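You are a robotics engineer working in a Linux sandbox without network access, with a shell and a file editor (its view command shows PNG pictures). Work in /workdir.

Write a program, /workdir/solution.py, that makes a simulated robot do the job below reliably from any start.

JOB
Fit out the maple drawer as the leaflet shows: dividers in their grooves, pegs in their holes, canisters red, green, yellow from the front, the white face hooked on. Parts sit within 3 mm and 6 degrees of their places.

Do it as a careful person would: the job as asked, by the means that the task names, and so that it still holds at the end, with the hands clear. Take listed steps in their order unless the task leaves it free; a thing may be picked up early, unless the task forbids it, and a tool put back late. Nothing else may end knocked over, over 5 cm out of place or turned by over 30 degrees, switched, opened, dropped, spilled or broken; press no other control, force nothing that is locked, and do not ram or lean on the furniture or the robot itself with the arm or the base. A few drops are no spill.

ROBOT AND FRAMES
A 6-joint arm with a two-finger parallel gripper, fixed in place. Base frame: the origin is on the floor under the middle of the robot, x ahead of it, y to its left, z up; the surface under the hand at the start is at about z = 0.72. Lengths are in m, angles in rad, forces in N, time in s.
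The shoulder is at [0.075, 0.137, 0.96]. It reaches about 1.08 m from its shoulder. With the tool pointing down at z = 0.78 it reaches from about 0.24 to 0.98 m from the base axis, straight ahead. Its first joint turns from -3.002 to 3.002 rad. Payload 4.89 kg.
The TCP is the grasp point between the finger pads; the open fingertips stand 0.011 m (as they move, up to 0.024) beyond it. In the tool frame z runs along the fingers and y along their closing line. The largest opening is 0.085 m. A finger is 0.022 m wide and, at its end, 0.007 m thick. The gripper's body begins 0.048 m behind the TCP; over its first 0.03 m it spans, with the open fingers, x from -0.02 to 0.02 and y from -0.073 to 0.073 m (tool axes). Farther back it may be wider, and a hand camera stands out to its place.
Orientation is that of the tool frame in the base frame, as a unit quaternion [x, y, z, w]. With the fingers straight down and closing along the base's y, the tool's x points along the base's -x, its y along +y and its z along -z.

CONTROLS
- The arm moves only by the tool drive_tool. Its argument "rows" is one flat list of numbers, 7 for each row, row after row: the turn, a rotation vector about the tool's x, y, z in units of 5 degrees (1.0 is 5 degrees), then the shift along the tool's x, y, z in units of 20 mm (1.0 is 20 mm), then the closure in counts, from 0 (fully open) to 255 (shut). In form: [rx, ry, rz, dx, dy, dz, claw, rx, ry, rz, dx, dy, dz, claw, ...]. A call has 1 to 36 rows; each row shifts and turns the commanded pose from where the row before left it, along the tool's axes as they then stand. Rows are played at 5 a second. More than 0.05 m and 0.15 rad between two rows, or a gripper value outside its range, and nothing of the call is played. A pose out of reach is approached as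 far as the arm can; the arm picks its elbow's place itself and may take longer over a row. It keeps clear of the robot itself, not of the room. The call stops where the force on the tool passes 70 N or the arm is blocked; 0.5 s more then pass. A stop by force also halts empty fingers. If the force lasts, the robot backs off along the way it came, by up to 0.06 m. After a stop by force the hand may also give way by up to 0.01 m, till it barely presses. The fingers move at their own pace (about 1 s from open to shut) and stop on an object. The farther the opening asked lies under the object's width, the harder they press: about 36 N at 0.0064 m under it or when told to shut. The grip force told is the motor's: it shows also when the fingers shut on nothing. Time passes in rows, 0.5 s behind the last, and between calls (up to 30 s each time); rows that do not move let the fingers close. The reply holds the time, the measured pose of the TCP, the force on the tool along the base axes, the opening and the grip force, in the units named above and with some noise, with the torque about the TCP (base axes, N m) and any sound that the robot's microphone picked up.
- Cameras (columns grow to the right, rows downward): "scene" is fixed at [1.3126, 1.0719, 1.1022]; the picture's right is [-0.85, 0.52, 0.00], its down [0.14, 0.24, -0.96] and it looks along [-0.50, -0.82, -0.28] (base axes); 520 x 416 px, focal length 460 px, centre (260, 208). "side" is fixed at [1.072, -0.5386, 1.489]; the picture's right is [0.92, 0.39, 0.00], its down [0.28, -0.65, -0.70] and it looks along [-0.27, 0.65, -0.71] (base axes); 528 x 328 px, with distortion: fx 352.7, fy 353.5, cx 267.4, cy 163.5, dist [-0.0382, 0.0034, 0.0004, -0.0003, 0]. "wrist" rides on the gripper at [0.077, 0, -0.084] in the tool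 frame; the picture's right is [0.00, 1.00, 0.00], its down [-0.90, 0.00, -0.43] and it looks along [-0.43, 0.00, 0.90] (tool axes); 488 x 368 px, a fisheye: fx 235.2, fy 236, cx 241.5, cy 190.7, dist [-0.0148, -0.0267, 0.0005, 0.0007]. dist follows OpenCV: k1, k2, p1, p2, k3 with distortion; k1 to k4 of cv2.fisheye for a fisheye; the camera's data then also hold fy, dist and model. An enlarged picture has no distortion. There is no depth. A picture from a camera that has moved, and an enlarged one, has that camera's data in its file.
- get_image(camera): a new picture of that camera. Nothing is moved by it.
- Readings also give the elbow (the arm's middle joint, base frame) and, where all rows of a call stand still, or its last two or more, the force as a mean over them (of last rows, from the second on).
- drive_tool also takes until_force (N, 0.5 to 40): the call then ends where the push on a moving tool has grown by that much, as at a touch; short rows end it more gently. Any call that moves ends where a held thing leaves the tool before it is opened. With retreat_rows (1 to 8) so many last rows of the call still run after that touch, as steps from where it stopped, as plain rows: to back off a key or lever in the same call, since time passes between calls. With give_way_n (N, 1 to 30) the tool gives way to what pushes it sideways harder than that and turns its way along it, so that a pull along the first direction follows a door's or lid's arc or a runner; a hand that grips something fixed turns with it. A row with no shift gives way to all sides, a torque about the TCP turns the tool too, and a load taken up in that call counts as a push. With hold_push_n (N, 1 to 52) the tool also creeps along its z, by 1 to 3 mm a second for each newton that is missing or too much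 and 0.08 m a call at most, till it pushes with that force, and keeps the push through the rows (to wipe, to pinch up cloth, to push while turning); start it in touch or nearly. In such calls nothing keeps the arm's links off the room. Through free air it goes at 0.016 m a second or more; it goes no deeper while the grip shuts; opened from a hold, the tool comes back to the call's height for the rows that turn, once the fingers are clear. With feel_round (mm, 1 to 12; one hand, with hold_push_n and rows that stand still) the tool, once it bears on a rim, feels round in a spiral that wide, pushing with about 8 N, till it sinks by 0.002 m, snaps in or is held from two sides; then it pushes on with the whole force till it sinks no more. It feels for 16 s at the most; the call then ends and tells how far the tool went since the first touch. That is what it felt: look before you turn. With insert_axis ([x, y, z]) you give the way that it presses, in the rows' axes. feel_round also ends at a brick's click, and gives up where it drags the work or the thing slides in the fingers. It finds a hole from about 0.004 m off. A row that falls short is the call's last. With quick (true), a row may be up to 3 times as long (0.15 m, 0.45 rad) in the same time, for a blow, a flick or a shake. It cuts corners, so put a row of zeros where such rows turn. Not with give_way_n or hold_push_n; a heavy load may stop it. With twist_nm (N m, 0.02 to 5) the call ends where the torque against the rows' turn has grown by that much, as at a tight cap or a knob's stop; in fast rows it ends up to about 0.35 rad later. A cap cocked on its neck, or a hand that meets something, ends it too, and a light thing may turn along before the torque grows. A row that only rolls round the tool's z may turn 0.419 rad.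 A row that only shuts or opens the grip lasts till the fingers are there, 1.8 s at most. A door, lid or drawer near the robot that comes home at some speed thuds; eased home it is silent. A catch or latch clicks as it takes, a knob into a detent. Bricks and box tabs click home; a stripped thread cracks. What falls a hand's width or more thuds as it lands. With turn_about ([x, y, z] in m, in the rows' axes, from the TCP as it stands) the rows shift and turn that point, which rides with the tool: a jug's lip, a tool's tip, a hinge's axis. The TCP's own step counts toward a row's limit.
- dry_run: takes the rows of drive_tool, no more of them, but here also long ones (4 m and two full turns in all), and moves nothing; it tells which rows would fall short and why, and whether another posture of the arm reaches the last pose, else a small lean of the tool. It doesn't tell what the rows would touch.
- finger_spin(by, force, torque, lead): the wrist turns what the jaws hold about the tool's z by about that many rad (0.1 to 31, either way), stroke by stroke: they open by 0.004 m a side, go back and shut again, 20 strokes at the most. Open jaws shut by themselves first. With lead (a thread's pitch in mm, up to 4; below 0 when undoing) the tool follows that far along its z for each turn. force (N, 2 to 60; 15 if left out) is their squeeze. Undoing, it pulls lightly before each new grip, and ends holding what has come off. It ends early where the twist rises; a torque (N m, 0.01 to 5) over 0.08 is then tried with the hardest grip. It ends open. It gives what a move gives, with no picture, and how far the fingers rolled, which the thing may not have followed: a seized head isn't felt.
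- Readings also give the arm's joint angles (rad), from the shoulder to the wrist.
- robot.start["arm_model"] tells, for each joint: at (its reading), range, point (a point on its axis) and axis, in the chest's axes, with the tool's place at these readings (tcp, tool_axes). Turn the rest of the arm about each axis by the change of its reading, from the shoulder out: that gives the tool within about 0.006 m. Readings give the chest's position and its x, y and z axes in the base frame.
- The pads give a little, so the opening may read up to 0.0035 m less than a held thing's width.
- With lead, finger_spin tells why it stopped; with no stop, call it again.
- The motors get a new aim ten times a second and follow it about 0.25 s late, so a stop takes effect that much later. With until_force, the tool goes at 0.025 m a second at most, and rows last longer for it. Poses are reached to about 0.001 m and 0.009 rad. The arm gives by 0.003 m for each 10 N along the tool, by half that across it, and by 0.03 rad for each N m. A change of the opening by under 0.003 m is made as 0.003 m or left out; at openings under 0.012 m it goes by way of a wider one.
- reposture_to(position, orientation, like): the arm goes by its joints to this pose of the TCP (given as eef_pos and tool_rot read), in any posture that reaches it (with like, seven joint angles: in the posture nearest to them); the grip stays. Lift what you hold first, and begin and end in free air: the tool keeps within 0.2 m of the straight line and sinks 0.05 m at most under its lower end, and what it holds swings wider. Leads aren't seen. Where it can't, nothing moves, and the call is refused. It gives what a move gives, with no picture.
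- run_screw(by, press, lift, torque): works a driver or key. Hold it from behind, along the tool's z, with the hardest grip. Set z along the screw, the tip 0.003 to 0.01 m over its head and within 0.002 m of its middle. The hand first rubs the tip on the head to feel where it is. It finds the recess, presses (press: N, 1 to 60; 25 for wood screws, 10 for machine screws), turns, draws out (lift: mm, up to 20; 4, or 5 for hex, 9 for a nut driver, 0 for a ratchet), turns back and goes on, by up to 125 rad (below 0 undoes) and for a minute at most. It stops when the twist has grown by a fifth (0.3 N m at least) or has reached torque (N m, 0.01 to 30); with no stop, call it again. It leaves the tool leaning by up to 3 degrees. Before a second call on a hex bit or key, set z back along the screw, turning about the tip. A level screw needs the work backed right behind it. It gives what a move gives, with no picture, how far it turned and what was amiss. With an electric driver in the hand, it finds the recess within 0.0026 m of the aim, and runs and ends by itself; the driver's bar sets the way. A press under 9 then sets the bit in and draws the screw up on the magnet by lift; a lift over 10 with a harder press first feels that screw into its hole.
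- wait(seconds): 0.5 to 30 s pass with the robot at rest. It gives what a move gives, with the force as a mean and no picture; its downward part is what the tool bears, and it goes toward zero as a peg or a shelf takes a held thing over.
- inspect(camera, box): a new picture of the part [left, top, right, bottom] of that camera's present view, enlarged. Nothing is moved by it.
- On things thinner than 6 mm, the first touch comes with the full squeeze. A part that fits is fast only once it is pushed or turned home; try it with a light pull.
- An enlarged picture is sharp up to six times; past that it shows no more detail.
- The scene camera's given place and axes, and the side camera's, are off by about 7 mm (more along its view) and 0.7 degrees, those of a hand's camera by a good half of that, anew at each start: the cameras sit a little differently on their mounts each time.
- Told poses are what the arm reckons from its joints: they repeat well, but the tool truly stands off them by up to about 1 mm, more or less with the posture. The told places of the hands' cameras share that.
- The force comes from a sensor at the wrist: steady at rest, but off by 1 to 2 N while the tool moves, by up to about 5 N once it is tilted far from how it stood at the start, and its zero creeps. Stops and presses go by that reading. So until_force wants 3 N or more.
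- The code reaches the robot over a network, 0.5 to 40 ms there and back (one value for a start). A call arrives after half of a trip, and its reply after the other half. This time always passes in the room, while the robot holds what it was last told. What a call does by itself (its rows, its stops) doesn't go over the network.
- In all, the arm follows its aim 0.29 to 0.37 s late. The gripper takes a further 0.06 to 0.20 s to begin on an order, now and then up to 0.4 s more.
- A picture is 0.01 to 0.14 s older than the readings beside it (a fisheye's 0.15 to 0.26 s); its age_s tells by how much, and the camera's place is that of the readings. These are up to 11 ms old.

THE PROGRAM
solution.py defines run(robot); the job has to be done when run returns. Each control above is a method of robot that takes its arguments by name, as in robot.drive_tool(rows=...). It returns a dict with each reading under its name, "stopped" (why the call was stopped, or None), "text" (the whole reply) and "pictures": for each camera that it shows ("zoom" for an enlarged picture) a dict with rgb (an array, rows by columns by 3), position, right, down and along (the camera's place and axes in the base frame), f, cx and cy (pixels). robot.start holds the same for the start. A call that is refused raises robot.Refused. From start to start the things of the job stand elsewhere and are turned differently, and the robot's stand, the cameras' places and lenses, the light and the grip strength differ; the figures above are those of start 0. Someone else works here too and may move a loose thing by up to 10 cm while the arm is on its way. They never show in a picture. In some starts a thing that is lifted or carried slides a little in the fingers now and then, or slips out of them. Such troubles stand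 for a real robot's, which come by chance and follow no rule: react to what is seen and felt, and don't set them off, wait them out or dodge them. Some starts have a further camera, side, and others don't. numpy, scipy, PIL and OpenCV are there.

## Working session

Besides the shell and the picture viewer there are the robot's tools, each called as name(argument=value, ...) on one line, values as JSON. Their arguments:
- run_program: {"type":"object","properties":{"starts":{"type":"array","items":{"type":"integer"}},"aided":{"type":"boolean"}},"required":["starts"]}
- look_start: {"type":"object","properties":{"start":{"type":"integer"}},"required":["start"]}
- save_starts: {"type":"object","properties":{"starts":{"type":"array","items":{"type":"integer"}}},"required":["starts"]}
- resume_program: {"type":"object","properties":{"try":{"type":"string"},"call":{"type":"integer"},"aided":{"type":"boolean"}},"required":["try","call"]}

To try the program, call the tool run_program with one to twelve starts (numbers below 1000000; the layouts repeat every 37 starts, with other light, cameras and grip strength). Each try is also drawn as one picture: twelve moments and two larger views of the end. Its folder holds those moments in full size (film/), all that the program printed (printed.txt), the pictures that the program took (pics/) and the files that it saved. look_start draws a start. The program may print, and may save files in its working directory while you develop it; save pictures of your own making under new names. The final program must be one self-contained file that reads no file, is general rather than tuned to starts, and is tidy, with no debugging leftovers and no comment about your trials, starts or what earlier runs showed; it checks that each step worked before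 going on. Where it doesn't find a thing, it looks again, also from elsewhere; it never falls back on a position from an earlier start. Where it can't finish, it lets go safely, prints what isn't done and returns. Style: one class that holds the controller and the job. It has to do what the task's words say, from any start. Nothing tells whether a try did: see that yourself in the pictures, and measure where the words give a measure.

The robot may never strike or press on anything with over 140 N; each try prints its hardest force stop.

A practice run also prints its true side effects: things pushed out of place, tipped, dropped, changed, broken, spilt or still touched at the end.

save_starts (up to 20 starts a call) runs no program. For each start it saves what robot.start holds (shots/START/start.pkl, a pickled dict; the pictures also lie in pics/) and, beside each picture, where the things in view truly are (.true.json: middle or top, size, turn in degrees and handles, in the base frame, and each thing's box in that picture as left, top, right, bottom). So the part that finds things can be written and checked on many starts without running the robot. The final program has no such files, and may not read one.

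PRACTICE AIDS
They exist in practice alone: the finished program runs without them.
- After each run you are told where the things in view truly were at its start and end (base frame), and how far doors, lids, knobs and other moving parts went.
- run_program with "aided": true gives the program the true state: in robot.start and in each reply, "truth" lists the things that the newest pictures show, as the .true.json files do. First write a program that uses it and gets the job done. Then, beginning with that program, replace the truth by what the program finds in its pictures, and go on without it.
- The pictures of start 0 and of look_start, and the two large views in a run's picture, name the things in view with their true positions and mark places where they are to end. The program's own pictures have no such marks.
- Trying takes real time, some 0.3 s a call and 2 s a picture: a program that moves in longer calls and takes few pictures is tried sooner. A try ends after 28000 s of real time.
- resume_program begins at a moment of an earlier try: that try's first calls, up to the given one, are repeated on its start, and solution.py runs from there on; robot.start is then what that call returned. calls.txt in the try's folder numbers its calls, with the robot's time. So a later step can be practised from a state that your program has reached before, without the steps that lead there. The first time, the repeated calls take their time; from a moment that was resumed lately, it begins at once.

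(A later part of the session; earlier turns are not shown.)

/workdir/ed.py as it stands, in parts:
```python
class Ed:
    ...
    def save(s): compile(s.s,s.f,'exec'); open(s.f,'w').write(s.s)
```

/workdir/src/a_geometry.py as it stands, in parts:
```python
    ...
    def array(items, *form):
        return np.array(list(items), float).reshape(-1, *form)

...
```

```bash
cd /workdir && sed -n 560,625p runs/054_start103/dev.txt | cut -c1-230; echo ......; sed -n 670,886p runs/054_start103/dev.txt | grep -v "^  fit\|^  scan" | cut -c1-200
```

```text
  #275 t416.2 12r [870.7 549.1 819.2] F [0.71, 0.56, -0.19] T [-0.03, 0.15, -0.02] w85.0 
> check_place yellow canister t416
    scan yellow 276 [0.76] (882.66 549.27 720.26|-3.40 0.00 0.00)
    fit yellow [276] q0.78 (886.10 548.70 719.54|-3.78 0.00 0.03) d (3.47 -0.37 -0.72|-0.37 0.00 0.03)
    fit yellow [276] q0.77 (886.10 548.70 719.54|-3.77 0.00 0.03) d (-1.51 -0.70 -0.72|0.79 0.00 0.03)
  = 1.8086439953219506 q0.77 (-1.51 -0.70 -0.72|0.79 0.00 0.03)
  #277 t417.3 2r [874.9 549.  805.2] F [0.5, 0.0, -0.6] T [0.0, 0.12, 0.01] w85.0 
  #278 t419.2 6r until_force=5 [886.6 549.8 777.9] F [0.6, 0.0, -0.4] T [0.0, 0.13, 0.01] w85.0 
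  #279 t421.2 1r [886.4 549.9 778.5] F [0.83, 0.12, -0.16] T [0.03, 0.13, 0.02] w51.9 
  #280 t422.5 3r [886.4 550.2 798.8] F [0.39, 0.75, -0.74] T [-0.01, 0.11, -0.04] w51.9 
  took cost 29 open 85 slant 35 grip (0.00 0.00 59.00|6.00 -35.00 0.00) rest (0.00 0.00 0.00|0.00 0.00 0.00)
> set_down yellow canister t422
  #281 t424.4 6r [766.1 527.3 799.9] F [0.11, -0.25, -1.7] T [-0.07, 0.13, -0.05] w51.9 
  #282 t425.6 9r until_force=4 [766.1 527.4 798.8] F [1.7, 0.4, -0.6] T [-0.05, 0.24, -0.05] w51.9 stopped in row 3: the force on the tool changed by as much as was aske
> let_go yellow canister t426
  #283 t426.9 1r [766.1 527.4 798.8] F [1.42, 0.57, -0.35] T [-0.07, 0.24, -0.05] w85.0 
  #284 t428.3 4r [748.9 527.2 839. ] F [0.85, 0.13, -1.0] T [0.01, 0.15, 0.0] w85.0 
  left (765.40 526.93 720.00|2.15 0.00 0.00)
> locate yellow canister t428
STATE 284
> find_strayed yellow canister t428
  #285 t429.8 4r [748.9 526.8 890.2] F [0.77, 0.56, -0.66] T [-0.07, 0.09, -0.06] w85.0 
  #286 t433.7 16r [772.7 487.9 955.1] F [0.62, -0.8, 1.2] T [0.05, 0.12, 0.02] w85.0 
  #288 t437.0 13r [774.7 519.9 958.9] F [0.1, -0.79, 0.81] T [0.04, 0.06, 0.0] w85.0 
  #290 t438.5 4r [729.6 509.5 955.1] F [1.16, -0.54, 0.21] T [0.03, 0.21, 0.02] w85.0 
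  #292 t441.6 12r [739.9 557.  954.9] F [-0.14, -0.13, -0.13] T [-0.06, -0.03, -0.01] w85.0 
  hunt [287, 289, 291, 293] [0.41, 0.41, 0.41, 0.39] (766.34 526.62 721.10|1.76 0.63 -0.17) 4s
> study yellow canister t442
  #294 t450.4 22r [765.2 533.  868.5] F [1.18, -0.62, 1.04] T [0.07, 0.15, 0.02] w85.0 
  #296 t453.7 13r [796.  535.9 864.6] F [-0.16, -0.82, 0.84] T [0.08, 0.0, 0.0] w85.0 
  #298 t455.2 4r [772.6 530.2 868.3] F [1.3, -0.3, 0.1] T [-0.03, 0.18, 0.0] w85.0 
  #300 t458.4 12r [771.5 522.8 868.3] F [-0.21, -0.08, -0.42] T [-0.03, -0.04, 0.0] w85.0 
  hunt [295, 297, 299, 301] [0.51, 0.33, 0.26, 0.16] (766.34 526.36 720.57|1.63 0.70 -0.39) 4s
  flip q0.87 (766.34 526.36 720.57|-178.36 -0.70 0.39)
> take yellow canister t458
  #302 t466.5 9r [767.9 527.2 836. ] F [0.31, -0.34, 0.53] T [0.02, 0.05, -0.01] w72.5 
> check_place yellow canister t466
    scan yellow 303 [0.89] (766.34 526.36 720.57|1.64 0.00 0.00)
    fit yellow [303] q0.92 (766.71 526.71 720.86|1.65 -0.04 -0.00) d (0.38 0.33 0.29|0.01 -0.04 -0.00)
    fit yellow [303] q0.74 (766.15 526.30 720.95|1.65 0.67 -0.38) d (-0.20 -0.06 0.38|0.02 -0.03 0.00)
  = 1.2469247705614583 q0.74 (-0.20 -0.06 0.38|0.02 -0.03 0.00)
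  #304 t467.7 2r [766.9 527.6 820.5] F [1.0, -0.7, -0.1] T [0.1, 0.13, -0.01] w72.5 
  #305 t469.7 7r until_force=5 [766.9 527.4 790. ] F [1.0, -0.7, 0.3] T [0.09, 0.14, 0.01] w72.5 
  #306 t471.6 1r [766.9 527.5 790.2] F [0.52, -0.34, 1.69] T [0.02, 0.16, 0.01] w51.9 
  #307 t472.9 3r [766.9 527.6 809.6] F [0.0, -0.9, -0.84] T [0.04, 0.0, -0.01] w51.9 
  took cost 0 open 72 slant 1 grip (0.00 0.00 68.50|0.00 0.00 0.00) rest False
> put_in yellow canister t473
  #308 t476.7 15r [750.5 184.9 881.2] F [0.62, -0.4, -1.04] T [0.07, 0.08, 0.0] w51.9 
> sight yellow canister t477
    fit yellow [309] q0.82 (750.30 184.22 811.90|0.14 -0.12 -0.03) d (0.02 -0.08 -0.13|0.01 -0.22 0.00)
    fit maple [310] q0.90 (816.16 179.55 720.20|0.00 0.01 0.00) d (0.60 -0.12 0.00|-0.02 -0.00 -0.00)
  grasp (0.50 0.85 69.27|-0.01 0.22 -0.00) drawer (816.16 179.55 720.20|0.00 0.01 0.00) None held (750.30 184.23 811.90|0.14 -0.12 -0.03)
  #311 t478.4 4r [750.7 185.2 872. ] F [0.77, -0.78, -0.37] T [0.13, 0.1, 0.0] w51.9 
  #312 t480.0 5r [750.7 185.4 860.4] F [0.43, -0.27, -0.11] T [0.04, 0.12, 0.01] w51.9 
  #313 t482.1 7r [750.6 185.2 836.5] F [0.34, -0.34, -0.46] T [0.03, 0.04, 0.0] w51.9 
  #314 t484.9 11r until_force=14 [751.2 185.4 798. ] F [-1.62, -0.55, 9.49] T [0.03, 0.12, 0.0] w51.9 
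> let_go yellow canister t485
  #315 t487.0 1r [751.1 185.4 798. ] F [0.32, -0.54, 1.5] T [0.05, 0.07, 0.02] w61.2 
  #316 t488.7 5r [750.6 185.6 872.1] F [0.21, -0.55, 0.18] T [0.1, 0.01, -0.02] w61.2 
> is_seated yellow canister t489
> shows_in_place yellow canister t489
    fit yellow [317] q0.85 (750.97 184.81 729.48|0.24 0.01 0.00) d (0.80 0.36 1.27|0.24 0.00 -0.00)
  = True q0.85 (0.80 0.36 1.27|0.24 0.00 -0.00)
STATE 317
> fit_part peg 1 t489
> look_over peg 1 t489
......
  peg_top 341 1.5 (0.9986794590950012, array([ 0.5, -0.5]))
STATE 341
> fit_part red canister t507
> look_over red canister t507
  #342 t508.7 7r [914.3 184.6 881.2] F [0.29, -0.43, 0.39] T [0.05, -0.03, 0.02] w85.0 
    fit maple [343] q0.97 (815.61 179.56 720.20|0.12 0.01 0.00) d (-0.40 0.22 0.00|0.07 -0.00 -0.00)
> shows_in_place red canister t509
    fit red [344] q0.95 (882.47 185.69 729.30|-0.08 0.01 0.01) d (0.87 1.09 1.10|-0.20 0.00 0.01)
  = True q0.95 (0.87 1.09 1.10|-0.20 0.00 0.01)
STATE 344
> fit_part green canister t509
> look_over green canister t509
  #345 t510.4 4r [847.2 185.5 881.3] F [-0.12, -0.36, -0.18] T [0.02, 0.02, -0.01] w85.0 
    fit maple [346] q0.99 (815.33 179.73 720.20|0.02 0.01 0.00) d (-0.28 0.17 0.00|-0.10 0.00 -0.00)
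> shows_in_place green canister t510
    fit green [347] q0.98 (815.50 185.47 729.34|0.42 0.01 0.00) d (0.17 0.84 1.14|0.40 0.00 -0.00)
  = True q0.98 (0.17 0.84 1.14|0.40 0.00 -0.00)
STATE 347
> fit_part white face t510
> take white face t510
  #348 t512.8 8r [782.  402.4 862.6] F [0.04, 0.02, -0.01] T [0.1, -0.01, 0.0] w40.2 
> check_place white face t513
    scan white 349 [0.69] (767.46 401.98 726.40|-1.67 0.00 0.00)
    fit white [349] q0.89 (767.56 402.84 726.50|-1.54 0.00 0.00) d (0.08 0.86 0.10|0.12 0.00 0.00)
    fit white [349] q0.95 (783.00 402.40 726.54|-1.57 -0.00 0.01) d (0.44 -0.03 0.04|-0.03 -0.00 0.01)
    fit white [349] q0.97 (782.99 402.32 726.45|-1.61 -0.00 0.01) d (0.52 0.35 0.05|0.06 -0.00 0.01)
    fit white [349] q0.94 (782.98 402.40 726.49|-1.58 -0.01 0.01) d (-0.01 0.08 0.04|0.03 -0.00 0.00)
  = 0.6881209925654744 q0.94 (-0.01 0.08 0.04|0.03 -0.00 0.00)
  #350 t514.2 2r [783.  403.3 847.3] F [-0.3, -0.1, 0.9] T [0.01, -0.04, 0.0] w40.2 
  #351 t516.3 7r until_force=5 [783.  403.2 816. ] F [0.0, -0.6, 0.1] T [0.09, 0.03, 0.0] w40.2 
  #352 t517.7 1r [782.9 403.2 816.1] F [0.15, -0.66, 0.18] T [0.07, 0.02, 0.01] w17.9 
  #353 t519.2 4r [782.8 403.5 851.3] F [-0.06, -0.3, -3.95] T [-0.01, 0.02, -0.01] w17.9 
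  took cost 0 open 40 slant 0 grip (0.00 0.00 90.00|0.00 0.00 0.00) rest False
> put_in white face t519
> level white face t519
  #354 t523.1 16r [850.4 179.1 914.6] F [0.24, -0.24, -3.66] T [-0.02, 0.02, 0.01] w17.9 
    fit maple [355] q0.99 (816.02 179.72 720.20|0.07 0.01 0.00) d (0.70 -0.02 0.00|0.05 -0.00 0.00)
  #356 t524.5 3r until_force=4 [850.8 180.1 902.8] F [0.4, -0.7, -2.8] T [0.1, 0.06, 0.01] w17.9 
  #357 t527.9 14r hold_push_n=13 [851.2 179.5 888.3] F [-1.01, -0.43, 5.9] T [0.02, 0.23, 0.01] w17.9 
  #358 t529.2 3r [850.3 179.8 900.9] F [0.16, -0.49, -4.27] T [0.1, 0.03, -0.01] w17.9 
  grasp (-0.02 0.77 90.60|0.00 -0.00 0.00) drawer (816.02 179.72 720.20|0.07 0.01 0.00) True held (849.53 179.78 810.30|-89.84 0.00 0.00)
  #359 t531.3 7r [942.9 179.4 902.4] F [0.62, -0.44, -4.08] T [0.02, 0.04, -0.01] w17.9 
> sight white face t531
    fit white [360] q0.73 (945.71 179.62 811.70|-89.77 -0.00 1.77) d (-0.73 0.12 0.00|0.01 0.00 -0.00)
    fit white [360] q0.72 (945.71 179.64 811.70|-89.77 0.00 1.77) d (-0.02 0.01 0.00|0.00 0.00 -0.00)
    fit maple [361] q0.96 (815.32 179.61 720.20|0.00 0.01 0.00) d (-0.71 -0.11 0.00|-0.07 -0.00 -0.00)
  grasp (0.74 0.64 90.60|-0.01 -0.00 0.00) drawer (815.32 179.61 720.20|0.00 0.01 0.00) None held (945.71 179.64 811.70|-89.77 0.00 1.77)
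  #362 t533.1 5r [943.8 179.  844.4] F [0.49, -0.62, -4.15] T [0.1, 0.03, 0.01] w17.9 
> sight white face t533
    fit white [363] q0.85 (946.86 179.39 753.80|-90.27 0.01 1.88) d (-0.16 -0.13 0.00|-0.00 0.00 -0.00)
    fit white [363] q0.76 (946.78 179.36 753.80|-90.27 0.01 1.87) d (0.03 -0.08 0.00|0.00 0.00 -0.00)
    fit maple [364] q0.84 (815.68 179.90 720.20|0.00 0.01 0.00) d (0.36 0.30 0.00|-0.00 -0.00 0.00)
  grasp (0.87 0.84 90.59|-0.01 -0.00 0.00) drawer (815.68 179.90 720.20|0.00 0.01 0.00) None held (946.78 179.36 753.80|-90.27 0.01 1.87)
  #365 t535.2 6r [936.8 179.  841.2] F [0.85, -0.85, -4.31] T [0.17, 0.15, 0.01] w17.9 
  #366 t536.9 5r [936.7 179.1 829.5] F [0.09, -0.43, -3.76] T [0.07, 0.13, 0.11] w17.9 
  #367 t538.3 4r until_force=14 [936.7 178.6 824.5] F [0.1, -0.63, -3.34] T [0.12, 0.07, 0.03] w17.9 
> let_go white face t538
  #368 t539.4 1r [936.7 178.6 824.5] F [0.06, -0.69, -0.77] T [0.1, -0.01, 0.0] w26.9 
  #369 t540.8 4r [935.8 178.7 858.2] F [0.37, -0.5, 0.02] T [0.07, 0.06, -0.02] w26.9 
> is_seated white face t541
  #370 t542.1 3r [935.3 180.1 860.5] F [0.45, -0.75, -0.3] T [0.11, 0.1, -0.01] w0.0 
  #371 t545.5 14r hold_push_n=8 [936.1 179.6 842.3] F [-0.69, -0.21, 4.82] T [-0.01, 0.11, 0.01] w0.0 
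  #372 t549.0 14r hold_push_n=10 [936.6 178.9 842.5] F [0.42, -1.16, 9.85] T [0.05, 0.08, 0.03] w0.0 
  #373 t551.6 10r hold_push_n=10 [935.6 179.2 842.4] F [-2.5, -0.84, 9.73] T [-0.05, 0.13, 0.0] w0.0 
  #374 t556.5 21r hold_push_n=10 [936.7 182.4 842.3] F [0.68, 5.13, 9.88] T [0.1, 0.05, -0.02] w0.0 
  #375 t559.9 14r hold_push_n=10 [935.3 179.8 842.3] F [-4.89, 0.3, 9.95] T [0.02, 0.2, -0.03] w0.0 
  #376 t566.4 29r hold_push_n=10 [936.9 176.8 842.4] F [-0.19, -5.9, 10.41] T [0.0, 0.02, 0.02] w0.0 
  #377 t567.6 3r [935.  179.9 859.4] F [0.29, -0.38, -0.4] T [0.03, 0.08, -0.01] w0.0 
> locate white face t568
STATE 377
> find_strayed white face t568
  #378 t568.9 3r [935.  180.  888.7] F [0.27, -0.82, 0.17] T [0.09, 0.08, 0.0] w0.0 
  #379 t574.5 25r [926.8 141.3 954.6] F [1.35, -0.66, 0.72] T [0.09, 0.24, 0.07] w85.0 
  #381 t577.7 12r [920.4 164.8 957. ] F [0.55, -0.71, -0.1] T [0.09, 0.12, 0.04] w85.0 
  #383 t579.2 4r [897.5 179.2 954.8] F [0.41, -0.52, -0.68] T [0.08, 0.03, 0.03] w85.0 
  #385 t582.5 13r [905.5 214.1 953.5] F [0.05, -0.63, -0.88] T [0.01, 0.03, 0.0] w85.0 
  hunt [380, 382, 384, 386] [0.39, 0.39, 0.39, 0.09] (936.13 174.56 729.16|-90.04 -0.07 -1.55) 7s
> study white face t582
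  #387 t595.0 22r [926.4 133.8 984.1] F [0.67, -0.92, 0.9] T [0.08, 0.15, 0.05] w85.0 
  #389 t598.2 12r [919.1 159.3 987.4] F [0.34, -0.7, 0.14] T [0.08, 0.05, 0.01] w85.0 
  #391 t599.7 4r [894.6 174.8 985.1] F [1.21, -1.07, -0.29] T [0.13, 0.21, 0.04] w85.0 
  #393 t603.0 13r [905.2 210.5 983.1] F [0.05, 0.32, -0.58] T [-0.07, 0.05, -0.02] w85.0 
  hunt [388, 390, 392, 394] [0.66, 0.32, 0.32, 0.31] (936.30 174.50 729.39|-89.99 0.08 -1.37) 5s
  flip q0.93 (936.32 174.49 729.39|-90.00 0.07 -1.35)
> take white face t603
  #395 t610.0 5r [925.7 174.2 872.3] F [0.8, -0.03, -0.45] T [0.03, 0.04, 0.01] w36.3 
> check_place white face t610
    scan white 396 [0.81] (938.82 174.49 729.39|-89.59 0.00 0.00)
    fit white [396] q0.95 (938.81 174.68 729.53|-89.88 0.00 -0.00) d (-0.19 -0.01 0.14|-0.29 0.00 -0.00)
    fit white [396] q0.94 (938.79 174.65 729.63|-89.88 0.00 -0.00) d (0.03 -0.02 0.11|-0.00 0.00 -0.00)
    fit white [396] q0.97 (936.76 174.63 729.47|-89.84 0.07 -1.35) d (-0.13 0.44 0.08|0.15 0.00 -0.00)
    fit white [396] q0.97 (936.76 174.61 729.50|-89.85 0.08 -1.35) d (0.01 -0.01 0.04|-0.00 0.01 -0.00)
  = 0.47052558091227026 q0.97 (0.01 -0.01 0.04|-0.00 0.01 -0.00)
  #397 t611.5 2r [929.3 174.5 856.5] F [0.4, -0.5, 0.6] T [0.08, 0.09, 0.03] w36.3 
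  #398 t613.5 7r until_force=5 [933.7 174.8 826. ] F [0.9, 0.3, 0.7] T [-0.04, 0.16, 0.02] w36.3 
  #399 t614.8 1r [934.  174.6 827.5] F [1.66, -0.15, 2.29] T [0.04, 0.31, -0.02] w19.5 
  #400 t616.2 4r [933.5 174.3 861.3] F [0.29, 0.08, -4.0] T [0.03, 0.15, -0.01] w17.9 
  took cost 38 open 36 slant 9 grip (0.00 -6.25 96.95|0.00 0.00 10.00) rest False
> put_in white face t616
> level white face t616
  #401 t618.1 6r [850.8 180.5 921.3] F [-0.23, -0.59, -4.14] T [0.07, 0.06, 0.0] w17.9 
    fit maple [402] q1.00 (816.89 179.81 720.20|0.06 0.01 0.00) d (1.21 -0.09 0.00|0.06 -0.00 0.00)
  #403 t619.5 3r until_force=4 [851.8 180.2 909.2] F [1.1, -0.6, -3.2] T [0.08, 0.16, 0.01] w17.9 
  #404 t623.0 14r hold_push_n=13 [851.9 180.5 897. ] F [-0.8, -0.79, 6.65] T [0.1, 0.25, 0.02] w17.9 
> grip_deeper white face t623
  #405 t625.0 1r [851.9 180.5 897. ] F [1.09, -0.7, 0.24] T [0.08, 0.15, 0.01] w23.8 
  #406 t626.1 2r [852.2 180.3 880.6] F [0.5, -0.6, 0.6] T [0.08, 0.04, 0.02] w23.8 
  #407 t627.3 1r [851.9 180.3 880.9] F [-0.33, -0.35, 0.61] T [0.06, 0.14, 0.03] w17.9 
  #408 t628.6 3r [851.8 180.3 901.4] F [0.37, -0.53, -3.59] T [0.05, 0.09, 0.0] w17.9 
  grasp (-0.33 0.77 90.00|0.00 0.00 0.00) drawer (816.89 179.81 720.20|0.06 0.01 0.00) False held (850.78 179.97 811.40|-89.92 0.00 -0.16)
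> level white face t629
  #409 t629.9 3r [852.1 180.6 914.7] F [0.65, -0.88, -3.55] T [0.13, 0.11, 0.0] w17.9 
    fit maple [410] q0.99 (816.57 179.31 720.20|0.06 0.01 0.00) d (-0.32 -0.49 0.00|-0.01 -0.00 0.00)
  #411 t631.2 3r until_force=4 [851.1 179.9 903.4] F [0.5, -0.5, -3.4] T [0.07, 0.07, 0.0] w17.9 
  #412 t634.6 14r hold_push_n=13 [851.7 179.7 880.8] F [-1.19, -0.8, 4.59] T [0.09, 0.22, 0.0] w17.9 
  #413 t635.9 3r [851.5 179.1 893.7] F [0.45, -0.71, -3.78] T [0.06, 0.09, 0.0] w17.9 
  grasp (-0.33 0.77 83.10|0.00 -0.24 0.00) drawer (816.57 179.31 720.20|0.06 0.01 0.00) True held (851.32 178.77 810.60|-89.84 -0.00 0.40)
  #414 t638.0 7r [943.1 179.8 895.3] F [0.8, -0.73, -4.08] T [0.11, 0.08, 0.02] w17.9 
> sight white face t638
    fit white [415] q0.84 (947.00 180.46 812.12|-89.82 0.20 2.24) d (-1.18 0.23 0.00|0.01 0.00 -0.00)
    fit white [415] q0.84 (947.01 180.46 812.12|-89.82 0.20 2.24) d (0.00 0.01 0.00|0.00 0.00 0.00)
    fit maple [416] q0.96 (816.31 179.73 720.20|0.07 0.01 0.00) d (-0.26 0.41 0.00|0.01 -0.00 -0.00)
  grasp (0.85 0.53 83.10|-0.01 -0.24 0.00) drawer (816.31 179.73 720.20|0.07 0.01 0.00) None held (946.93 180.47 812.22|-89.82 0.20 2.25)
  #417 t639.9 5r [944.9 178.1 837.7] F [0.96, -0.54, -3.98] T [0.11, 0.13, 0.01] w17.9 
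> sight white face t640
    fit white [418] q0.98 (948.37 179.03 754.75|-89.82 0.18 2.28) d (-0.11 -0.04 0.01|0.00 0.00 -0.00)
    fit white [418] q0.99 (948.41 179.02 754.76|-89.81 0.18 2.28) d (0.00 0.04 0.00|0.00 0.00 -0.00)
    fit maple [419] q0.95 (816.34 179.76 720.20|0.06 0.01 0.00) d (0.03 0.03 0.00|-0.01 -0.00 0.00)
  grasp (0.95 0.52 83.09|-0.02 -0.25 0.00) drawer (816.34 179.76 720.20|0.06 0.01 0.00) None held (948.41 179.02 754.76|-89.81 0.18 2.28)
  #420 t641.9 6r [937.  178.7 834.3] F [0.39, -0.77, -3.73] T [0.11, 0.01, 0.03] w17.9 
  #421 t643.5 5r [937.3 178.9 822.5] F [-0.57, -0.35, -2.3] T [0.05, 0.02, 0.06] w17.9 
  #422 t644.8 3r until_force=14 [937.2 178.8 825. ] F [0.16, -0.76, -3.54] T [0.12, 0.14, 0.06] w17.9 
> let_go white face t645
  #423 t646.5 1r [937.2 178.8 825. ] F [0.51, -0.65, -0.58] T [0.02, 0.09, -0.01] w26.9 
  #424 t647.7 3r [935.9 179.3 851.1] F [0.09, -0.44, -0.03] T [0.04, 0.02, 0.0] w26.9 
> is_seated white face t648
  #425 t649.0 3r [936.1 179.2 860.2] F [0.65, -0.32, -0.21] T [0.07, 0.14, 0.0] w0.0 
  #426 t652.4 14r hold_push_n=8 [936.3 179.9 842.4] F [0.05, -0.51, 4.86] T [0.1, 0.2, 0.01] w0.0 
  #427 t655.9 14r hold_push_n=10 [937.2 179.3 842.4] F [-1.01, -0.53, 10.06] T [0.06, 0.17, 0.02] w0.0 
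  #428 t658.5 10r hold_push_n=10 [936.1 179.5 842.2] F [-1.62, -1.52, 9.46] T [0.05, 0.19, 0.03] w0.0 
  #429 t663.4 21r hold_push_n=10 [936.7 182.1 842.4] F [0.41, 3.92, 9.65] T [0.13, 0.19, -0.01] w0.0 
  #430 t666.9 14r hold_push_n=10 [934.8 179.9 842.5] F [-4.97, -0.28, 9.78] T [0.11, 0.16, 0.0] w0.0 
  #431 t673.3 29r hold_push_n=10 [937.5 177.7 842.3] F [-0.15, -5.71, 10.29] T [0.05, 0.13, 0.03] w0.0 
  #432 t674.5 3r [935.6 179.8 859.9] F [0.63, -0.52, -0.67] T [0.02, 0.14, -0.02] w0.0 
> locate white face t674
STATE 432
> find_strayed white face t674
  #433 t675.8 3r [935.3 179.6 888.7] F [0.4, -0.95, -0.34] T [0.09, 0.06, 0.0] w0.0 
  #434 t681.5 25r [927.6 141.  954.7] F [1.02, -0.85, -0.1] T [0.11, 0.16, 0.05] w85.0 
  #436 t684.6 12r [921.5 165.7 957.4] F [0.93, -1.0, -0.04] T [0.12, 0.14, 0.03] w85.0 
  #438 t686.1 4r [897.7 179.6 954.7] F [1.28, -0.91, -0.3] T [0.09, 0.16, 0.03] w85.0 
  #440 t689.5 13r [905.9 214.4 953.4] F [-0.03, -0.8, -0.72] T [0.05, -0.04, 0.02] w85.0 
  hunt [435, 437, 439, 441] [0.44, 0.44, 0.44, 0.11] (936.92 177.23 729.15|-89.95 0.05 -1.35) 7s
> study white face t690
  #442 t701.9 22r [927.9 136.3 984.1] F [1.44, -1.16, 0.6] T [0.18, 0.28, 0.07] w85.0 
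  #444 t705.0 12r [920.  162.1 987.6] F [0.92, -0.92, 0.15] T [0.1, 0.13, 0.02] w85.0 
  #446 t706.5 4r [895.7 176.6 984.8] F [1.14, -0.94, 0.0] T [0.1, 0.26, 0.03] w85.0 
  #448 t709.9 13r [905.4 213.1 983.3] F [0.07, -0.18, -0.91] T [0.0, -0.06, 0.02] w85.0 
  hunt [443, 445, 447, 449] [0.63, 0.13, 0.12, 0.09] (937.09 177.32 729.11|-90.02 -0.06 -1.23) 5s
  flip q0.90 (937.09 177.31 729.11|-90.02 -0.06 -1.23)
> take white face t710
  #450 t716.6 5r [926.1 177.1 871.3] F [1.12, -0.43, -0.81] T [0.1, 0.12, 0.01] w36.7 
> check_place white face t717
    scan white 451 [0.8] (939.59 177.31 729.11|-89.62 0.00 0.00)
    fit white [451] q0.97 (939.54 177.46 729.30|-89.82 0.01 -0.01) d (-0.15 -0.04 0.19|-0.20 0.01 -0.01)
    fit white [451] q0.96 (939.51 177.38 729.44|-89.83 0.02 -0.01) d (0.07 -0.04 0.14|-0.01 0.00 -0.00)
    fit white [451] q0.98 (937.67 177.29 729.24|-89.84 -0.04 -1.24) d (0.02 0.58 0.15|0.18 0.01 -0.00)
    fit white [451] q0.98 (937.65 177.26 729.32|-89.84 -0.03 -1.24) d (0.04 -0.02 0.07|-0.00 0.01 -0.00)
  = 0.6051259897858088 q0.98 (0.04 -0.02 0.07|-0.00 0.01 -0.00)
  #452 t718.1 2r [929.9 177.4 856.9] F [0.3, -0.7, -0.2] T [0.09, 0.05, 0.04] w36.7 
  #453 t720.2 7r until_force=5 [934.4 177.6 825.6] F [0.4, -0.8, 0.1] T [0.11, 0.07, 0.04] w36.7 
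  #454 t721.8 1r [934.4 177.5 827.2] F [1.31, -0.51, 1.02] T [0.06, 0.24, 0.0] w19.5 
  #455 t723.3 4r [934.9 176.8 860.6] F [0.48, -0.24, -4.51] T [0.01, 0.12, -0.01] w17.9 
  took cost 38 open 36 slant 9 grip (0.00 -6.25 96.95|0.00 0.00 10.00) rest False
> put_in white face t723
> level white face t723
  #456 t725.2 6r [851.3 180.1 921.8] F [-0.01, -0.74, -4.58] T [0.1, 0.17, 0.01] w17.9 
    fit maple [457] q0.99 (817.98 180.01 720.20|0.11 0.01 0.00) d (1.64 0.25 0.00|0.05 0.00 0.00)
  #458 t726.5 3r until_force=4 [853.1 180.6 909.2] F [1.2, -0.8, -3.6] T [0.13, 0.16, 0.01] w17.9 
  #459 t730.0 14r hold_push_n=13 [852.9 180.8 896.7] F [-0.85, -0.69, 6.41] T [0.05, 0.22, 0.0] w17.9 
> grip_deeper white face t730
  #460 t731.9 1r [853.  180.8 896.8] F [0.81, -0.56, -0.13] T [0.05, 0.14, 0.01] w23.8 
  #461 t732.9 2r [853.2 180.6 881.4] F [1.2, -0.6, -0.1] T [0.09, 0.17, 0.02] w23.8 
  #462 t734.2 1r [852.9 180.6 881.5] F [0.62, -0.51, 0.27] T [0.08, 0.22, -0.01] w17.9 
  #463 t735.4 3r [853.  180.9 900.7] F [0.48, -0.85, -4.14] T [0.06, 0.04, 0.0] w17.9 
  grasp (-0.30 0.77 90.00|0.00 -0.00 0.00) drawer (817.98 180.01 720.20|0.11 0.01 0.00) False held (852.24 180.60 810.70|-89.84 0.00 0.00)
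> level white face t735
  #464 t736.7 3r [852.7 179.8 915.4] F [0.38, -0.99, -4.16] T [0.12, 0.05, 0.0] w17.9 
    fit maple [465] q0.99 (818.37 179.57 720.20|0.16 0.01 0.00) d (0.38 -0.44 -0.00|0.05 -0.00 0.00)
  #466 t738.0 3r until_force=4 [852.9 179.9 903.6] F [1.0, -0.8, -3.4] T [0.12, 0.14, 0.02] w17.9 
  #467 t741.5 14r hold_push_n=13 [853.2 180.  881.1] F [-1.24, -0.62, 5.28] T [0.01, 0.18, 0.0] w17.9 
  #468 t742.7 3r [853.2 180.1 894.3] F [0.54, -0.99, -4.37] T [0.17, 0.15, 0.0] w17.9 
  grasp (-0.30 0.77 83.40|0.00 0.00 0.00) drawer (818.37 179.57 720.20|0.16 0.01 0.00) True held (852.44 179.80 810.90|-89.84 0.00 0.00)
  #469 t744.8 7r [945.1 179.9 896.1] F [0.89, -0.45, -4.61] T [0.04, 0.04, 0.01] w17.9 
> sight white face t745
    fit white [470] q0.85 (948.13 180.45 812.92|-89.79 -0.01 1.88) d (-1.27 0.27 0.00|0.00 0.00 -0.00)
    fit white [470] q0.84 (948.14 180.45 812.92|-89.79 -0.01 1.88) d (0.00 0.01 0.00|0.00 0.00 0.00)
    fit maple [471] q0.97 (817.64 179.76 720.20|0.11 0.01 0.00) d (-0.73 0.19 0.00|-0.05 -0.00 -0.00)
  grasp (0.96 0.49 83.40|-0.00 -0.00 -0.00) drawer (817.64 179.76 720.20|0.11 0.01 0.00) None held (948.14 180.45 812.92|-89.79 -0.01 1.88)
  #472 t746.7 5r [946.  178.6 837.5] F [1.0, -0.91, -4.26] T [0.16, 0.12, 0.01] w17.9 
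> sight white face t747
    fit white [473] q0.99 (949.38 178.93 754.45|-89.82 -0.02 1.92) d (-0.03 -0.06 0.01|0.00 0.00 -0.00)
    fit white [473] q1.00 (949.42 178.93 754.45|-89.81 -0.02 1.92) d (-0.00 0.04 0.00|0.00 0.00 -0.00)
    fit maple [474] q0.92 (817.99 179.81 720.20|0.15 0.01 0.00) d (0.35 0.05 0.00|0.03 -0.00 0.00)
  grasp (0.99 0.51 83.39|-0.01 -0.00 0.00) drawer (817.99 179.81 720.20|0.15 0.01 0.00) None held (949.30 178.93 754.45|-89.82 -0.02 1.92)
  #475 t748.7 6r [938.6 179.4 834.7] F [0.95, -0.78, -3.59] T [0.13, 0.13, 0.02] w17.9 
  #476 t750.4 5r [939.5 179.2 822.6] F [0.42, -0.24, -4.32] T [0.06, 0.08, 0.01] w17.9 
  #477 t751.6 3r until_force=14 [939.5 178.9 824.3] F [0.58, -0.27, -4.22] T [0.02, 0.21, 0.01] w17.9 
> let_go white face t752
  #478 t752.7 1r [939.6 178.9 824.4] F [0.61, -0.27, -0.93] T [0.09, 0.15, 0.01] w26.9 
  #479 t754.0 3r [937.7 178.7 851.7] F [0.5, -0.41, -0.09] T [0.09, 0.11, 0.01] w26.9 
> is_seated white face t754
  #480 t755.2 3r [937.4 180.  860.8] F [0.36, -0.77, -0.66] T [0.11, 0.06, -0.01] w0.0 
  #481 t758.7 14r hold_push_n=8 [938.9 180.6 836.3] F [-0.53, -0.55, 4.12] T [0.07, 0.13, 0.02] w0.0 
  #482 t759.9 3r [937.5 180.1 859.8] F [0.33, -0.24, -0.49] T [0.03, 0.13, 0.01] w0.0 
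STATE 482
> fit_part peg 1 t760
```

```bash
cd /workdir && ls runs/054_start103/pics | sed -n 1,400p | tr '\n' ' ' | tail -c 2500; echo; grep -c "hold_push_n=10" runs/05[024]_start*/dev.txt | grep -v ":0"
```

```text
on 378_zoom.png 381_zoom.json 381_zoom.png 383_zoom.json 383_zoom.png 385_zoom.json 385_zoom.png 387_zoom.json 387_zoom.png 388_zoom.json 388_zoom.png 390_zoom.json 390_zoom.png 391_zoom.json 391_zoom.png 393_zoom.json 393_zoom.png 399_zoom.json 399_zoom.png 405_zoom.json 405_zoom.png 406_zoom.json 406_zoom.png 408_zoom.json 408_zoom.png 409_zoom.json 409_zoom.png 426_zoom.json 426_zoom.png 428_zoom.json 428_zoom.png 430_zoom.json 430_zoom.png 432_zoom.json 432_zoom.png 435_zoom.json 435_zoom.png 437_zoom.json 437_zoom.png 439_zoom.json 439_zoom.png 441_zoom.json 441_zoom.png 443_zoom.json 443_zoom.png 449_zoom.json 449_zoom.png 458_zoom.json 458_zoom.png 463_zoom.json 463_zoom.png 464_zoom.json 464_zoom.png 466_zoom.json 466_zoom.png 467_zoom.json 467_zoom.png 484_zoom.json 484_zoom.png 486_zoom.json 486_zoom.png 488_zoom.json 488_zoom.png 490_zoom.json 490_zoom.png 493_zoom.json 493_zoom.png 495_zoom.json 495_zoom.png 497_zoom.json 497_zoom.png 499_zoom.json 499_zoom.png 501_zoom.json 501_zoom.png 507_zoom.json 507_zoom.png 515_zoom.json 515_zoom.png 521_zoom.json 521_zoom.png 522_zoom.json 522_zoom.png 524_zoom.json 524_zoom.png 525_zoom.json 525_zoom.png 535_zoom.json 535_zoom.png 537_zoom.json 537_zoom.png 539_zoom.json 539_zoom.png 541_zoom.json 541_zoom.png 543_zoom.json 543_zoom.png 545_zoom.json 545_zoom.png 554_zoom.json 554_zoom.png 561_zoom.json 561_zoom.png 563_zoom.json 563_zoom.png 565_zoom.json 565_zoom.png 571_zoom.json 571_zoom.png 573_zoom.json 573_zoom.png 575_zoom.json 575_zoom.png 577_zoom.json 577_zoom.png 580_zoom.json 580_zoom.png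 582_zoom.json 582_zoom.png 584_zoom.json 584_zoom.png 586_zoom.json 586_zoom.png 597_zoom.json 597_zoom.png 599_zoom.json 599_zoom.png 601_zoom.json 601_zoom.png 603_zoom.json 603_zoom.png 605_zoom.json 605_zoom.png 607_zoom.json 607_zoom.png 609_zoom.json 609_zoom.png 611_zoom.json 611_zoom.png 621_zoom.json 621_zoom.png 623_zoom.json 623_zoom.png 625_zoom.json 625_zoom.png 627_zoom.json 627_zoom.png 629_zoom.json 629_zoom.png 631_zoom.json 631_zoom.png 633_zoom.json 633_zoom.png 635_zoom.json 635_zoom.png 645_zoom.json 645_zoom.png 647_zoom.json 647_zoom.png 649_zoom.json 649_zoom.png 651_zoom.json 651_zoom.png 653_zoom.json 653_zoom.png 655_zoom.json 655_zoom.png 657_zoom.json 657_zoom.png 659_zoom.json 659_zoom.png 669_zoom.json 669_zoom.png 671_zoom.json 671_zoom.png 673_zoom.json 673_zoom.png 675_zoom.json 675_zoom.png 677_zoom.json 677_zoom.png 679_zoom.json 679_zoom.png 681_zoom.json 681_zoom.png 
runs/050_start108/dev.txt:4
runs/052_start68/dev.txt:1
runs/052_start98/dev.txt:1
runs/054_start103/dev.txt:10
runs/054_start107/dev.txt:1
runs/054_start116/dev.txt:2
runs/054_start117/dev.txt:2
```

```bash
cd /workdir && python3 -c "
from PIL import Image
import glob
fs=['runs/054_start103/pics/%d_zoom.png'%n for n in (381,383,385,387,388,390,391,393)]
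import os
print([ (f,Image.open(f).size) for f in fs])
"; grep -n "^3[789][0-9]" runs/054_start103/calls.txt | cut -c1-150 | head -30; for s in 107 116 117; do grep -A8 "is_seated white face" runs/054_start$s/dev.txt | cut -c1-150; done
```

```text
[('runs/054_start103/pics/381_zoom.png', (488, 488)), ('runs/054_start103/pics/383_zoom.png', (488, 488)), ('runs/054_start103/pics/385_zoom.png', (488, 488)), ('runs/054_start103/pics/387_zoom.png', (488, 488)), ('runs/054_start103/pics/388_zoom.png', (488, 488)), ('runs/054_start103/pics/390_zoom.png', (488, 488)), ('runs/054_start103/pics/391_zoom.png', (488, 488)), ('runs/054_start103/pics/393_zoom.png', (488, 488))]
370:370 542.1 s drive_tool
371:371 545.5 s drive_tool
372:372 549.0 s drive_tool
373:373 551.6 s drive_tool
374:374 556.5 s drive_tool
375:375 559.9 s drive_tool
376:376 566.4 s drive_tool
377:377 567.6 s drive_tool
378:378 568.9 s drive_tool
379:379 574.5 s drive_tool
380:380 574.6 s inspect
381:381 577.7 s drive_tool
382:382 577.7 s inspect
383:383 579.2 s drive_tool
384:384 579.2 s inspect
385:385 582.5 s drive_tool
386:386 582.6 s inspect
387:387 595.0 s drive_tool
388:388 595.1 s inspect
389:389 598.2 s drive_tool
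390:390 598.2 s inspect
391:391 599.7 s drive_tool
392:392 599.7 s inspect
393:393 603.0 s drive_tool
394:394 603.0 s inspect
395:395 610.0 s drive_tool
396:396 610.1 s inspect
397:397 611.5 s drive_tool
398:398 613.5 s drive_tool
399:399 614.8 s drive_tool
> is_seated white face t472
  #312 t473.2 3r [834.8 179.2 859.8] F [-0.03, -0.48, -0.53] T [0.14, 0.01, 0.0] w0.0 
  #313 t476.6 14r hold_push_n=8 [835.2 179.9 841.4] F [-1.34, -0.45, 4.85] T [0.0, -0.02, 0.02] w0.0 
  #314 t480.1 14r hold_push_n=10 [835.4 178.7 835.6] F [-2.01, -2.42, 9.74] T [0.01, 0.12, 0.02] w0.0 
  #315 t481.3 3r [835.1 179.8 858.7] F [-0.5, -0.04, -0.52] T [-0.04, 0.02, -0.02] w0.0 
  #316 t483.0 5r [835.  179.9 958.5] F [-0.67, -0.45, -0.24] T [0.04, 0.0, 0.0] w0.0 
The drawer is fitted out.
> is_seated white face t466
  #299 t467.1 3r [886.4  80.3 860.7] F [0.43, -0.01, -0.43] T [-0.04, 0.03, 0.0] w0.0 
  #300 t470.6 14r hold_push_n=8 [886.4  80.5 842.2] F [-0.43, -0.08, 4.99] T [-0.02, 0.1, 0.02] w0.0 
  #301 t474.2 14r hold_push_n=10 [886.4  79.5 842.3] F [0.32, -0.96, 9.84] T [-0.01, 0.07, 0.03] w0.0 
  #302 t477.3 12r hold_push_n=10 [886.1  80.4 836.3] F [-1.76, -0.4, 7.65] T [0.03, 0.14, 0.02] w0.0 
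  #303 t478.6 3r [886.2  80.4 859.6] F [0.53, -0.32, -0.65] T [0.07, 0.07, 0.01] w0.0 
  #304 t480.3 5r [886.2  80.5 959.3] F [0.36, -0.03, -0.17] T [-0.04, 0.11, 0.0] w0.0 
The drawer is fitted out.
> is_seated white face t536
  #349 t536.9 3r [936.   79.8 860.2] F [-0.59, -0.14, 0.16] T [0.01, -0.08, -0.01] w0.0 
  #350 t540.4 14r hold_push_n=8 [935.4  79.2 842.1] F [-1.63, -0.01, 4.97] T [0.02, -0.1, 0.02] w0.0 
  #351 t543.9 14r hold_push_n=10 [936.2  78.5 842. ] F [-1.13, -1.38, 10.03] T [-0.05, -0.03, -0.01] w0.0 
  #352 t546.5 10r hold_push_n=10 [935.7  79.  836.1] F [-2.44, 0.08, 8.35] T [-0.05, 0.04, -0.01] w0.0 
  #353 t547.8 3r [935.6  79.1 860.7] F [-0.95, 0.16, 0.41] T [-0.06, -0.08, -0.01] w0.0 
  #354 t549.5 5r [935.2  78.6 960.5] F [-1.31, 0.19, 1.17] T [-0.1, -0.1, -0.01] w0.0 
The drawer is fitted out.
```

```bash
cd /workdir && python3 -c "
from PIL import Image
import glob,os,json
fs=sorted(glob.glob('runs/054_start103/pics/*_zoom.png'))
fs=[f for f in fs if 420<int(os.path.basename(f)[:3])<470]
print(fs)
W=Image.new('RGB',(488*4,488*2))
for i,n in enumerate((435,437,439,441,443,449,463,464)):
    W.paste(Image.open('runs/054_start103/pics/%d_zoom.png'%n),(488*(i%4),488*(i//4)))
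W.save('/tmp/stuck103.png')
"
```

```text
['runs/054_start103/pics/426_zoom.png', 'runs/054_start103/pics/428_zoom.png', 'runs/054_start103/pics/430_zoom.png', 'runs/054_start103/pics/432_zoom.png', 'runs/054_start103/pics/435_zoom.png', 'runs/054_start103/pics/437_zoom.png', 'runs/054_start103/pics/439_zoom.png', 'runs/054_start103/pics/441_zoom.png', 'runs/054_start103/pics/443_zoom.png', 'runs/054_start103/pics/449_zoom.png', 'runs/054_start103/pics/458_zoom.png', 'runs/054_start103/pics/463_zoom.png', 'runs/054_start103/pics/464_zoom.png', 'runs/054_start103/pics/466_zoom.png', 'runs/054_start103/pics/467_zoom.png']
```

View /tmp/stuck103.png

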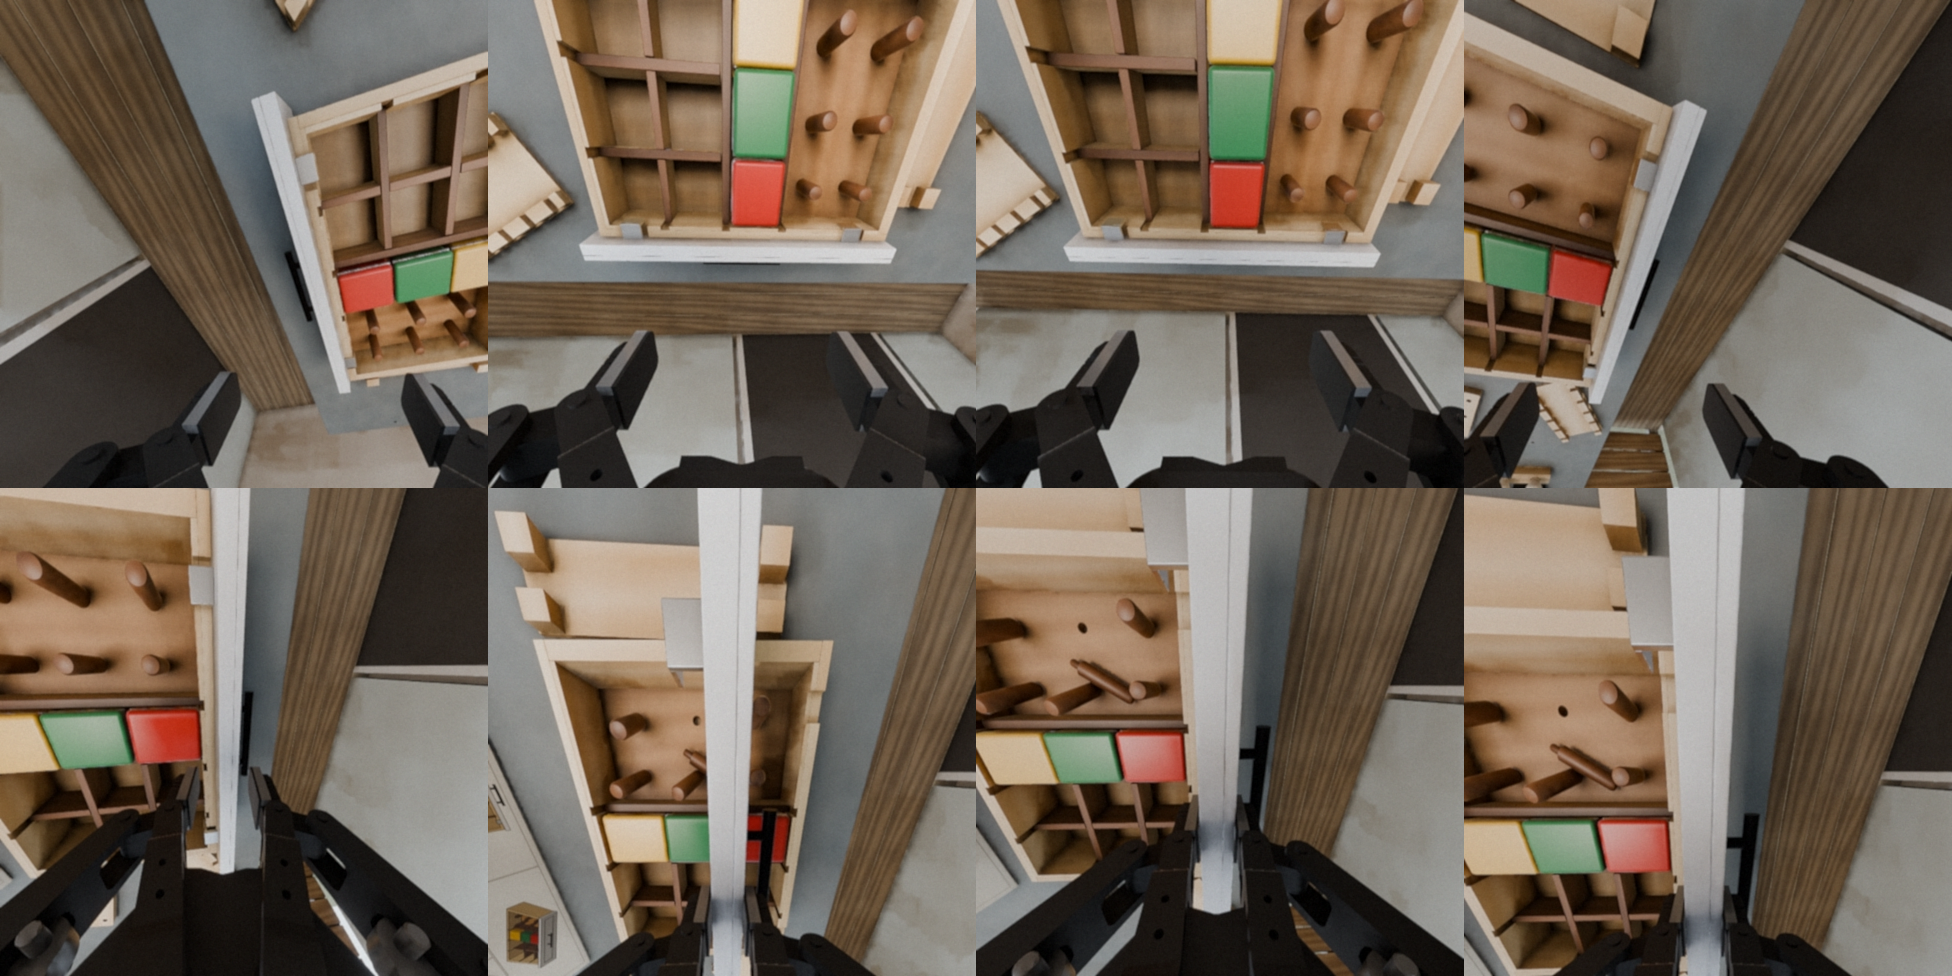

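```bash
cd /workdir && cp -r src src_v14 && cat > solution.py <<'EOF'
import numpy as np
def run(robot):
    def go(steps, force=10, still=4):
        rows=[]
        for dx,dy in steps:
            n=max(1,int(np.ceil(np.hypot(dx,dy)/2.5)))
            rows+= [0,0,0,dx/n/20,dy/n/20,0,255]*n
        rows+=[0,0,0,0,0,0,255]*still
        r=robot.drive_tool(rows=[float(v) for v in rows],hold_push_n=force)
        print(steps,np.round(1000*np.array(r['eef_pos']),1),r.get('mean force',r['contact_force']),r['stopped'])
        return r['eef_pos'][2]<0.839
    print(robot.start['eef_pos'],robot.start['tool_rot'])
    for s in ([(0,-3)],[(0,-2)],[(2,0)],[(2,0)],[(-4,0)],[(-2,-1)],[(-2,0)],[(-2,-1)],[(6,0)],[(6,-1)]):
        if go(s): break
EOF
```

```text
(no output)
```

resume_program(try="054_start103", call=371)

```text
start 103: the program ran to its end; ended at 563 s after 10 calls; force stops 0; side effects: td front is still touched; picture: runs/055_start103/film.png
truly, at the start (base frame, m): long notched divider middle [0.892, -0.114, 0.748], turned 120.0 degrees; long plain divider middle [0.872, -0.079, 0.748], turned 120.0 degrees; long plain divider middle [0.912, -0.149, 0.748], turned 120.0 degrees; short notched divider middle [0.952, -0.218, 0.748], turned 120.0 degrees; short notched divider middle [0.932, -0.183, 0.748], turned 120.0 degrees; walnut cup peg middle [0.695, -0.236, 0.759], turned 76.0 degrees; walnut cup peg middle [0.648, -0.225, 0.759], turned 76.0 degrees; walnut cup peg middle [0.708, -0.182, 0.759], turned 76.0 degrees; walnut cup peg middle [0.661, -0.171, 0.759], turned 76.0 degrees; walnut cup peg middle [0.721, -0.129, 0.759], turned 76.0 degrees; walnut cup peg middle [0.674, -0.118, 0.759], turned 76.0 degrees;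 red canister middle [0.774, 0.496, 0.754], turned 85.0 degrees; green canister middle [0.662, 0.516, 0.754], turned -135.0 degrees; yellow canister middle [0.888, 0.55, 0.754], turned 86.0 degrees; white drawer face middle [0.783, 0.407, 0.771], turned 178.0 degrees; white tube bulb middle [0.695, -0.46, 0.775], turned 90.0 degrees
truly, at the end (base frame, m): long notched divider middle [0.816, 0.087, 0.75], turned 90.0 degrees; long plain divider middle [0.816, 0.154, 0.75], turned 90.0 degrees; long plain divider middle [0.816, 0.217, 0.75], turned 90.0 degrees; short notched divider middle [0.85, 0.087, 0.75], turned 180.0 degrees; short notched divider middle [0.782, 0.087, 0.75], turned 180.0 degrees; walnut cup peg middle [0.754, 0.303, 0.763], turned 120.0 degrees; walnut cup peg middle [0.816, 0.249, 0.763], turned 121.0 degrees; walnut cup peg middle [0.754, 0.249, 0.763], turned 90.0 degrees; walnut cup peg middle [0.878, 0.303, 0.763], turned 91.0 degrees; walnut cup peg middle [0.816, 0.303, 0.763], turned 91.0 degrees; walnut cup peg middle [0.878, 0.248, 0.763], turned 107.0 degrees; red canister middle [0.883, 0.186, 0.762], turned 90.0 degrees; green canister middle [0.816, 0.186, 0.762], turned -90.0 degrees; yellow canister middle [0.751, 0.185, 0.762], turned 90.0 degrees; white drawer face middle [0.941, 0.179, 0.774], turned 90.0 degrees; maple drawer box middle [0.816, 0.18, 0.759], turned 90.0 degrees
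[0.9362, 0.1794, 0.8424] [0.709, 0.705, 0.012, 0.012]
[(0, -3)] [935.1 179.4 842.5] [5.42, -0.44, 10.25] None
[(0, -2)] [933.  179.3 842.3] [5.55, 0.05, 10.02] None
[(2, 0)] [933.  179.5 842.3] [4.56, -4.19, 10.13] None
[(2, 0)] [932.8 181.  842.4] [3.01, -5.6, 10.26] None
[(-4, 0)] [932.7 180.9 842.4] [3.85, 2.45, 9.75] None
[(-2, -1)] [931.4 179.7 842.7] [4.14, 4.34, 10.01] None
[(-2, 0)] [931.  178.7 842.6] [2.81, 5.37, 9.85] None
[(-2, -1)] [929.6 176.2 842.3] [0.23, 4.13, 10.23] None
[(6, 0)] [929.7 177.2 842.3] [-0.07, -5.68, 10.2] None
[(6, -1)] [929.3 184.1 842.6] [0.84, -5.03, 10.0] None
```

```bash
cd /workdir && cat > solution.py <<'EOF'
import numpy as np
def run(robot):
    claw=[255]
    def show(tag,r):
        print(tag,np.round(1000*np.array(r['eef_pos']),1),r.get('mean force',r['contact_force']),r['torque'],round(1000*r['gripper_width'],1),r['stopped'])
        return r
    def go(steps, still=4, **o):
        rows=[]
        for dx,dy,dz in steps:
            n=max(1,int(np.ceil(np.linalg.norm((dx,dy,dz))/2.5)))
            rows+= [0,0,0,dx/n/20,dy/n/20,dz/n/20,claw[0]]*n
        rows+=[0,0,0,0,0,0,claw[0]]*still
        return show(steps,robot.drive_tool(rows=[float(v) for v in rows],**o))
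    def fingers(w):
        claw[0]=float(np.clip((85.3-w)/0.335,0,255)); show(w,robot.drive_tool(rows=[0,0,0,0,0,0,claw[0]]))
    print(robot.start['eef_pos'],robot.start['tool_rot'])
    r=go([(0,0,-8)])
    fingers(30)
    r=go([(0,0,1000*r['eef_pos'][2]-830)])
    fingers(0)
    r=go([],hold_push_n=8,still=8)
    z=r['eef_pos'][2]
    for s in ([(1,0,0)],[(1,0,0)],[(1,0,0)],[(-3,0,0)],[(-1,0,0)],[(-1,0,0)],[(-1,0,0)],[(-1,0,0)],[(4,0,0)],[(0,-1,0)],[(0,-1,0)],[(0,3,0)],[(0,1,0)]):
        if go(s,hold_push_n=8)['eef_pos'][2]<z-0.003: break
    go([],hold_push_n=8,still=8)
    fingers(30)
    go([(0,0,-25)])
EOF
```

```text
(no output)
```

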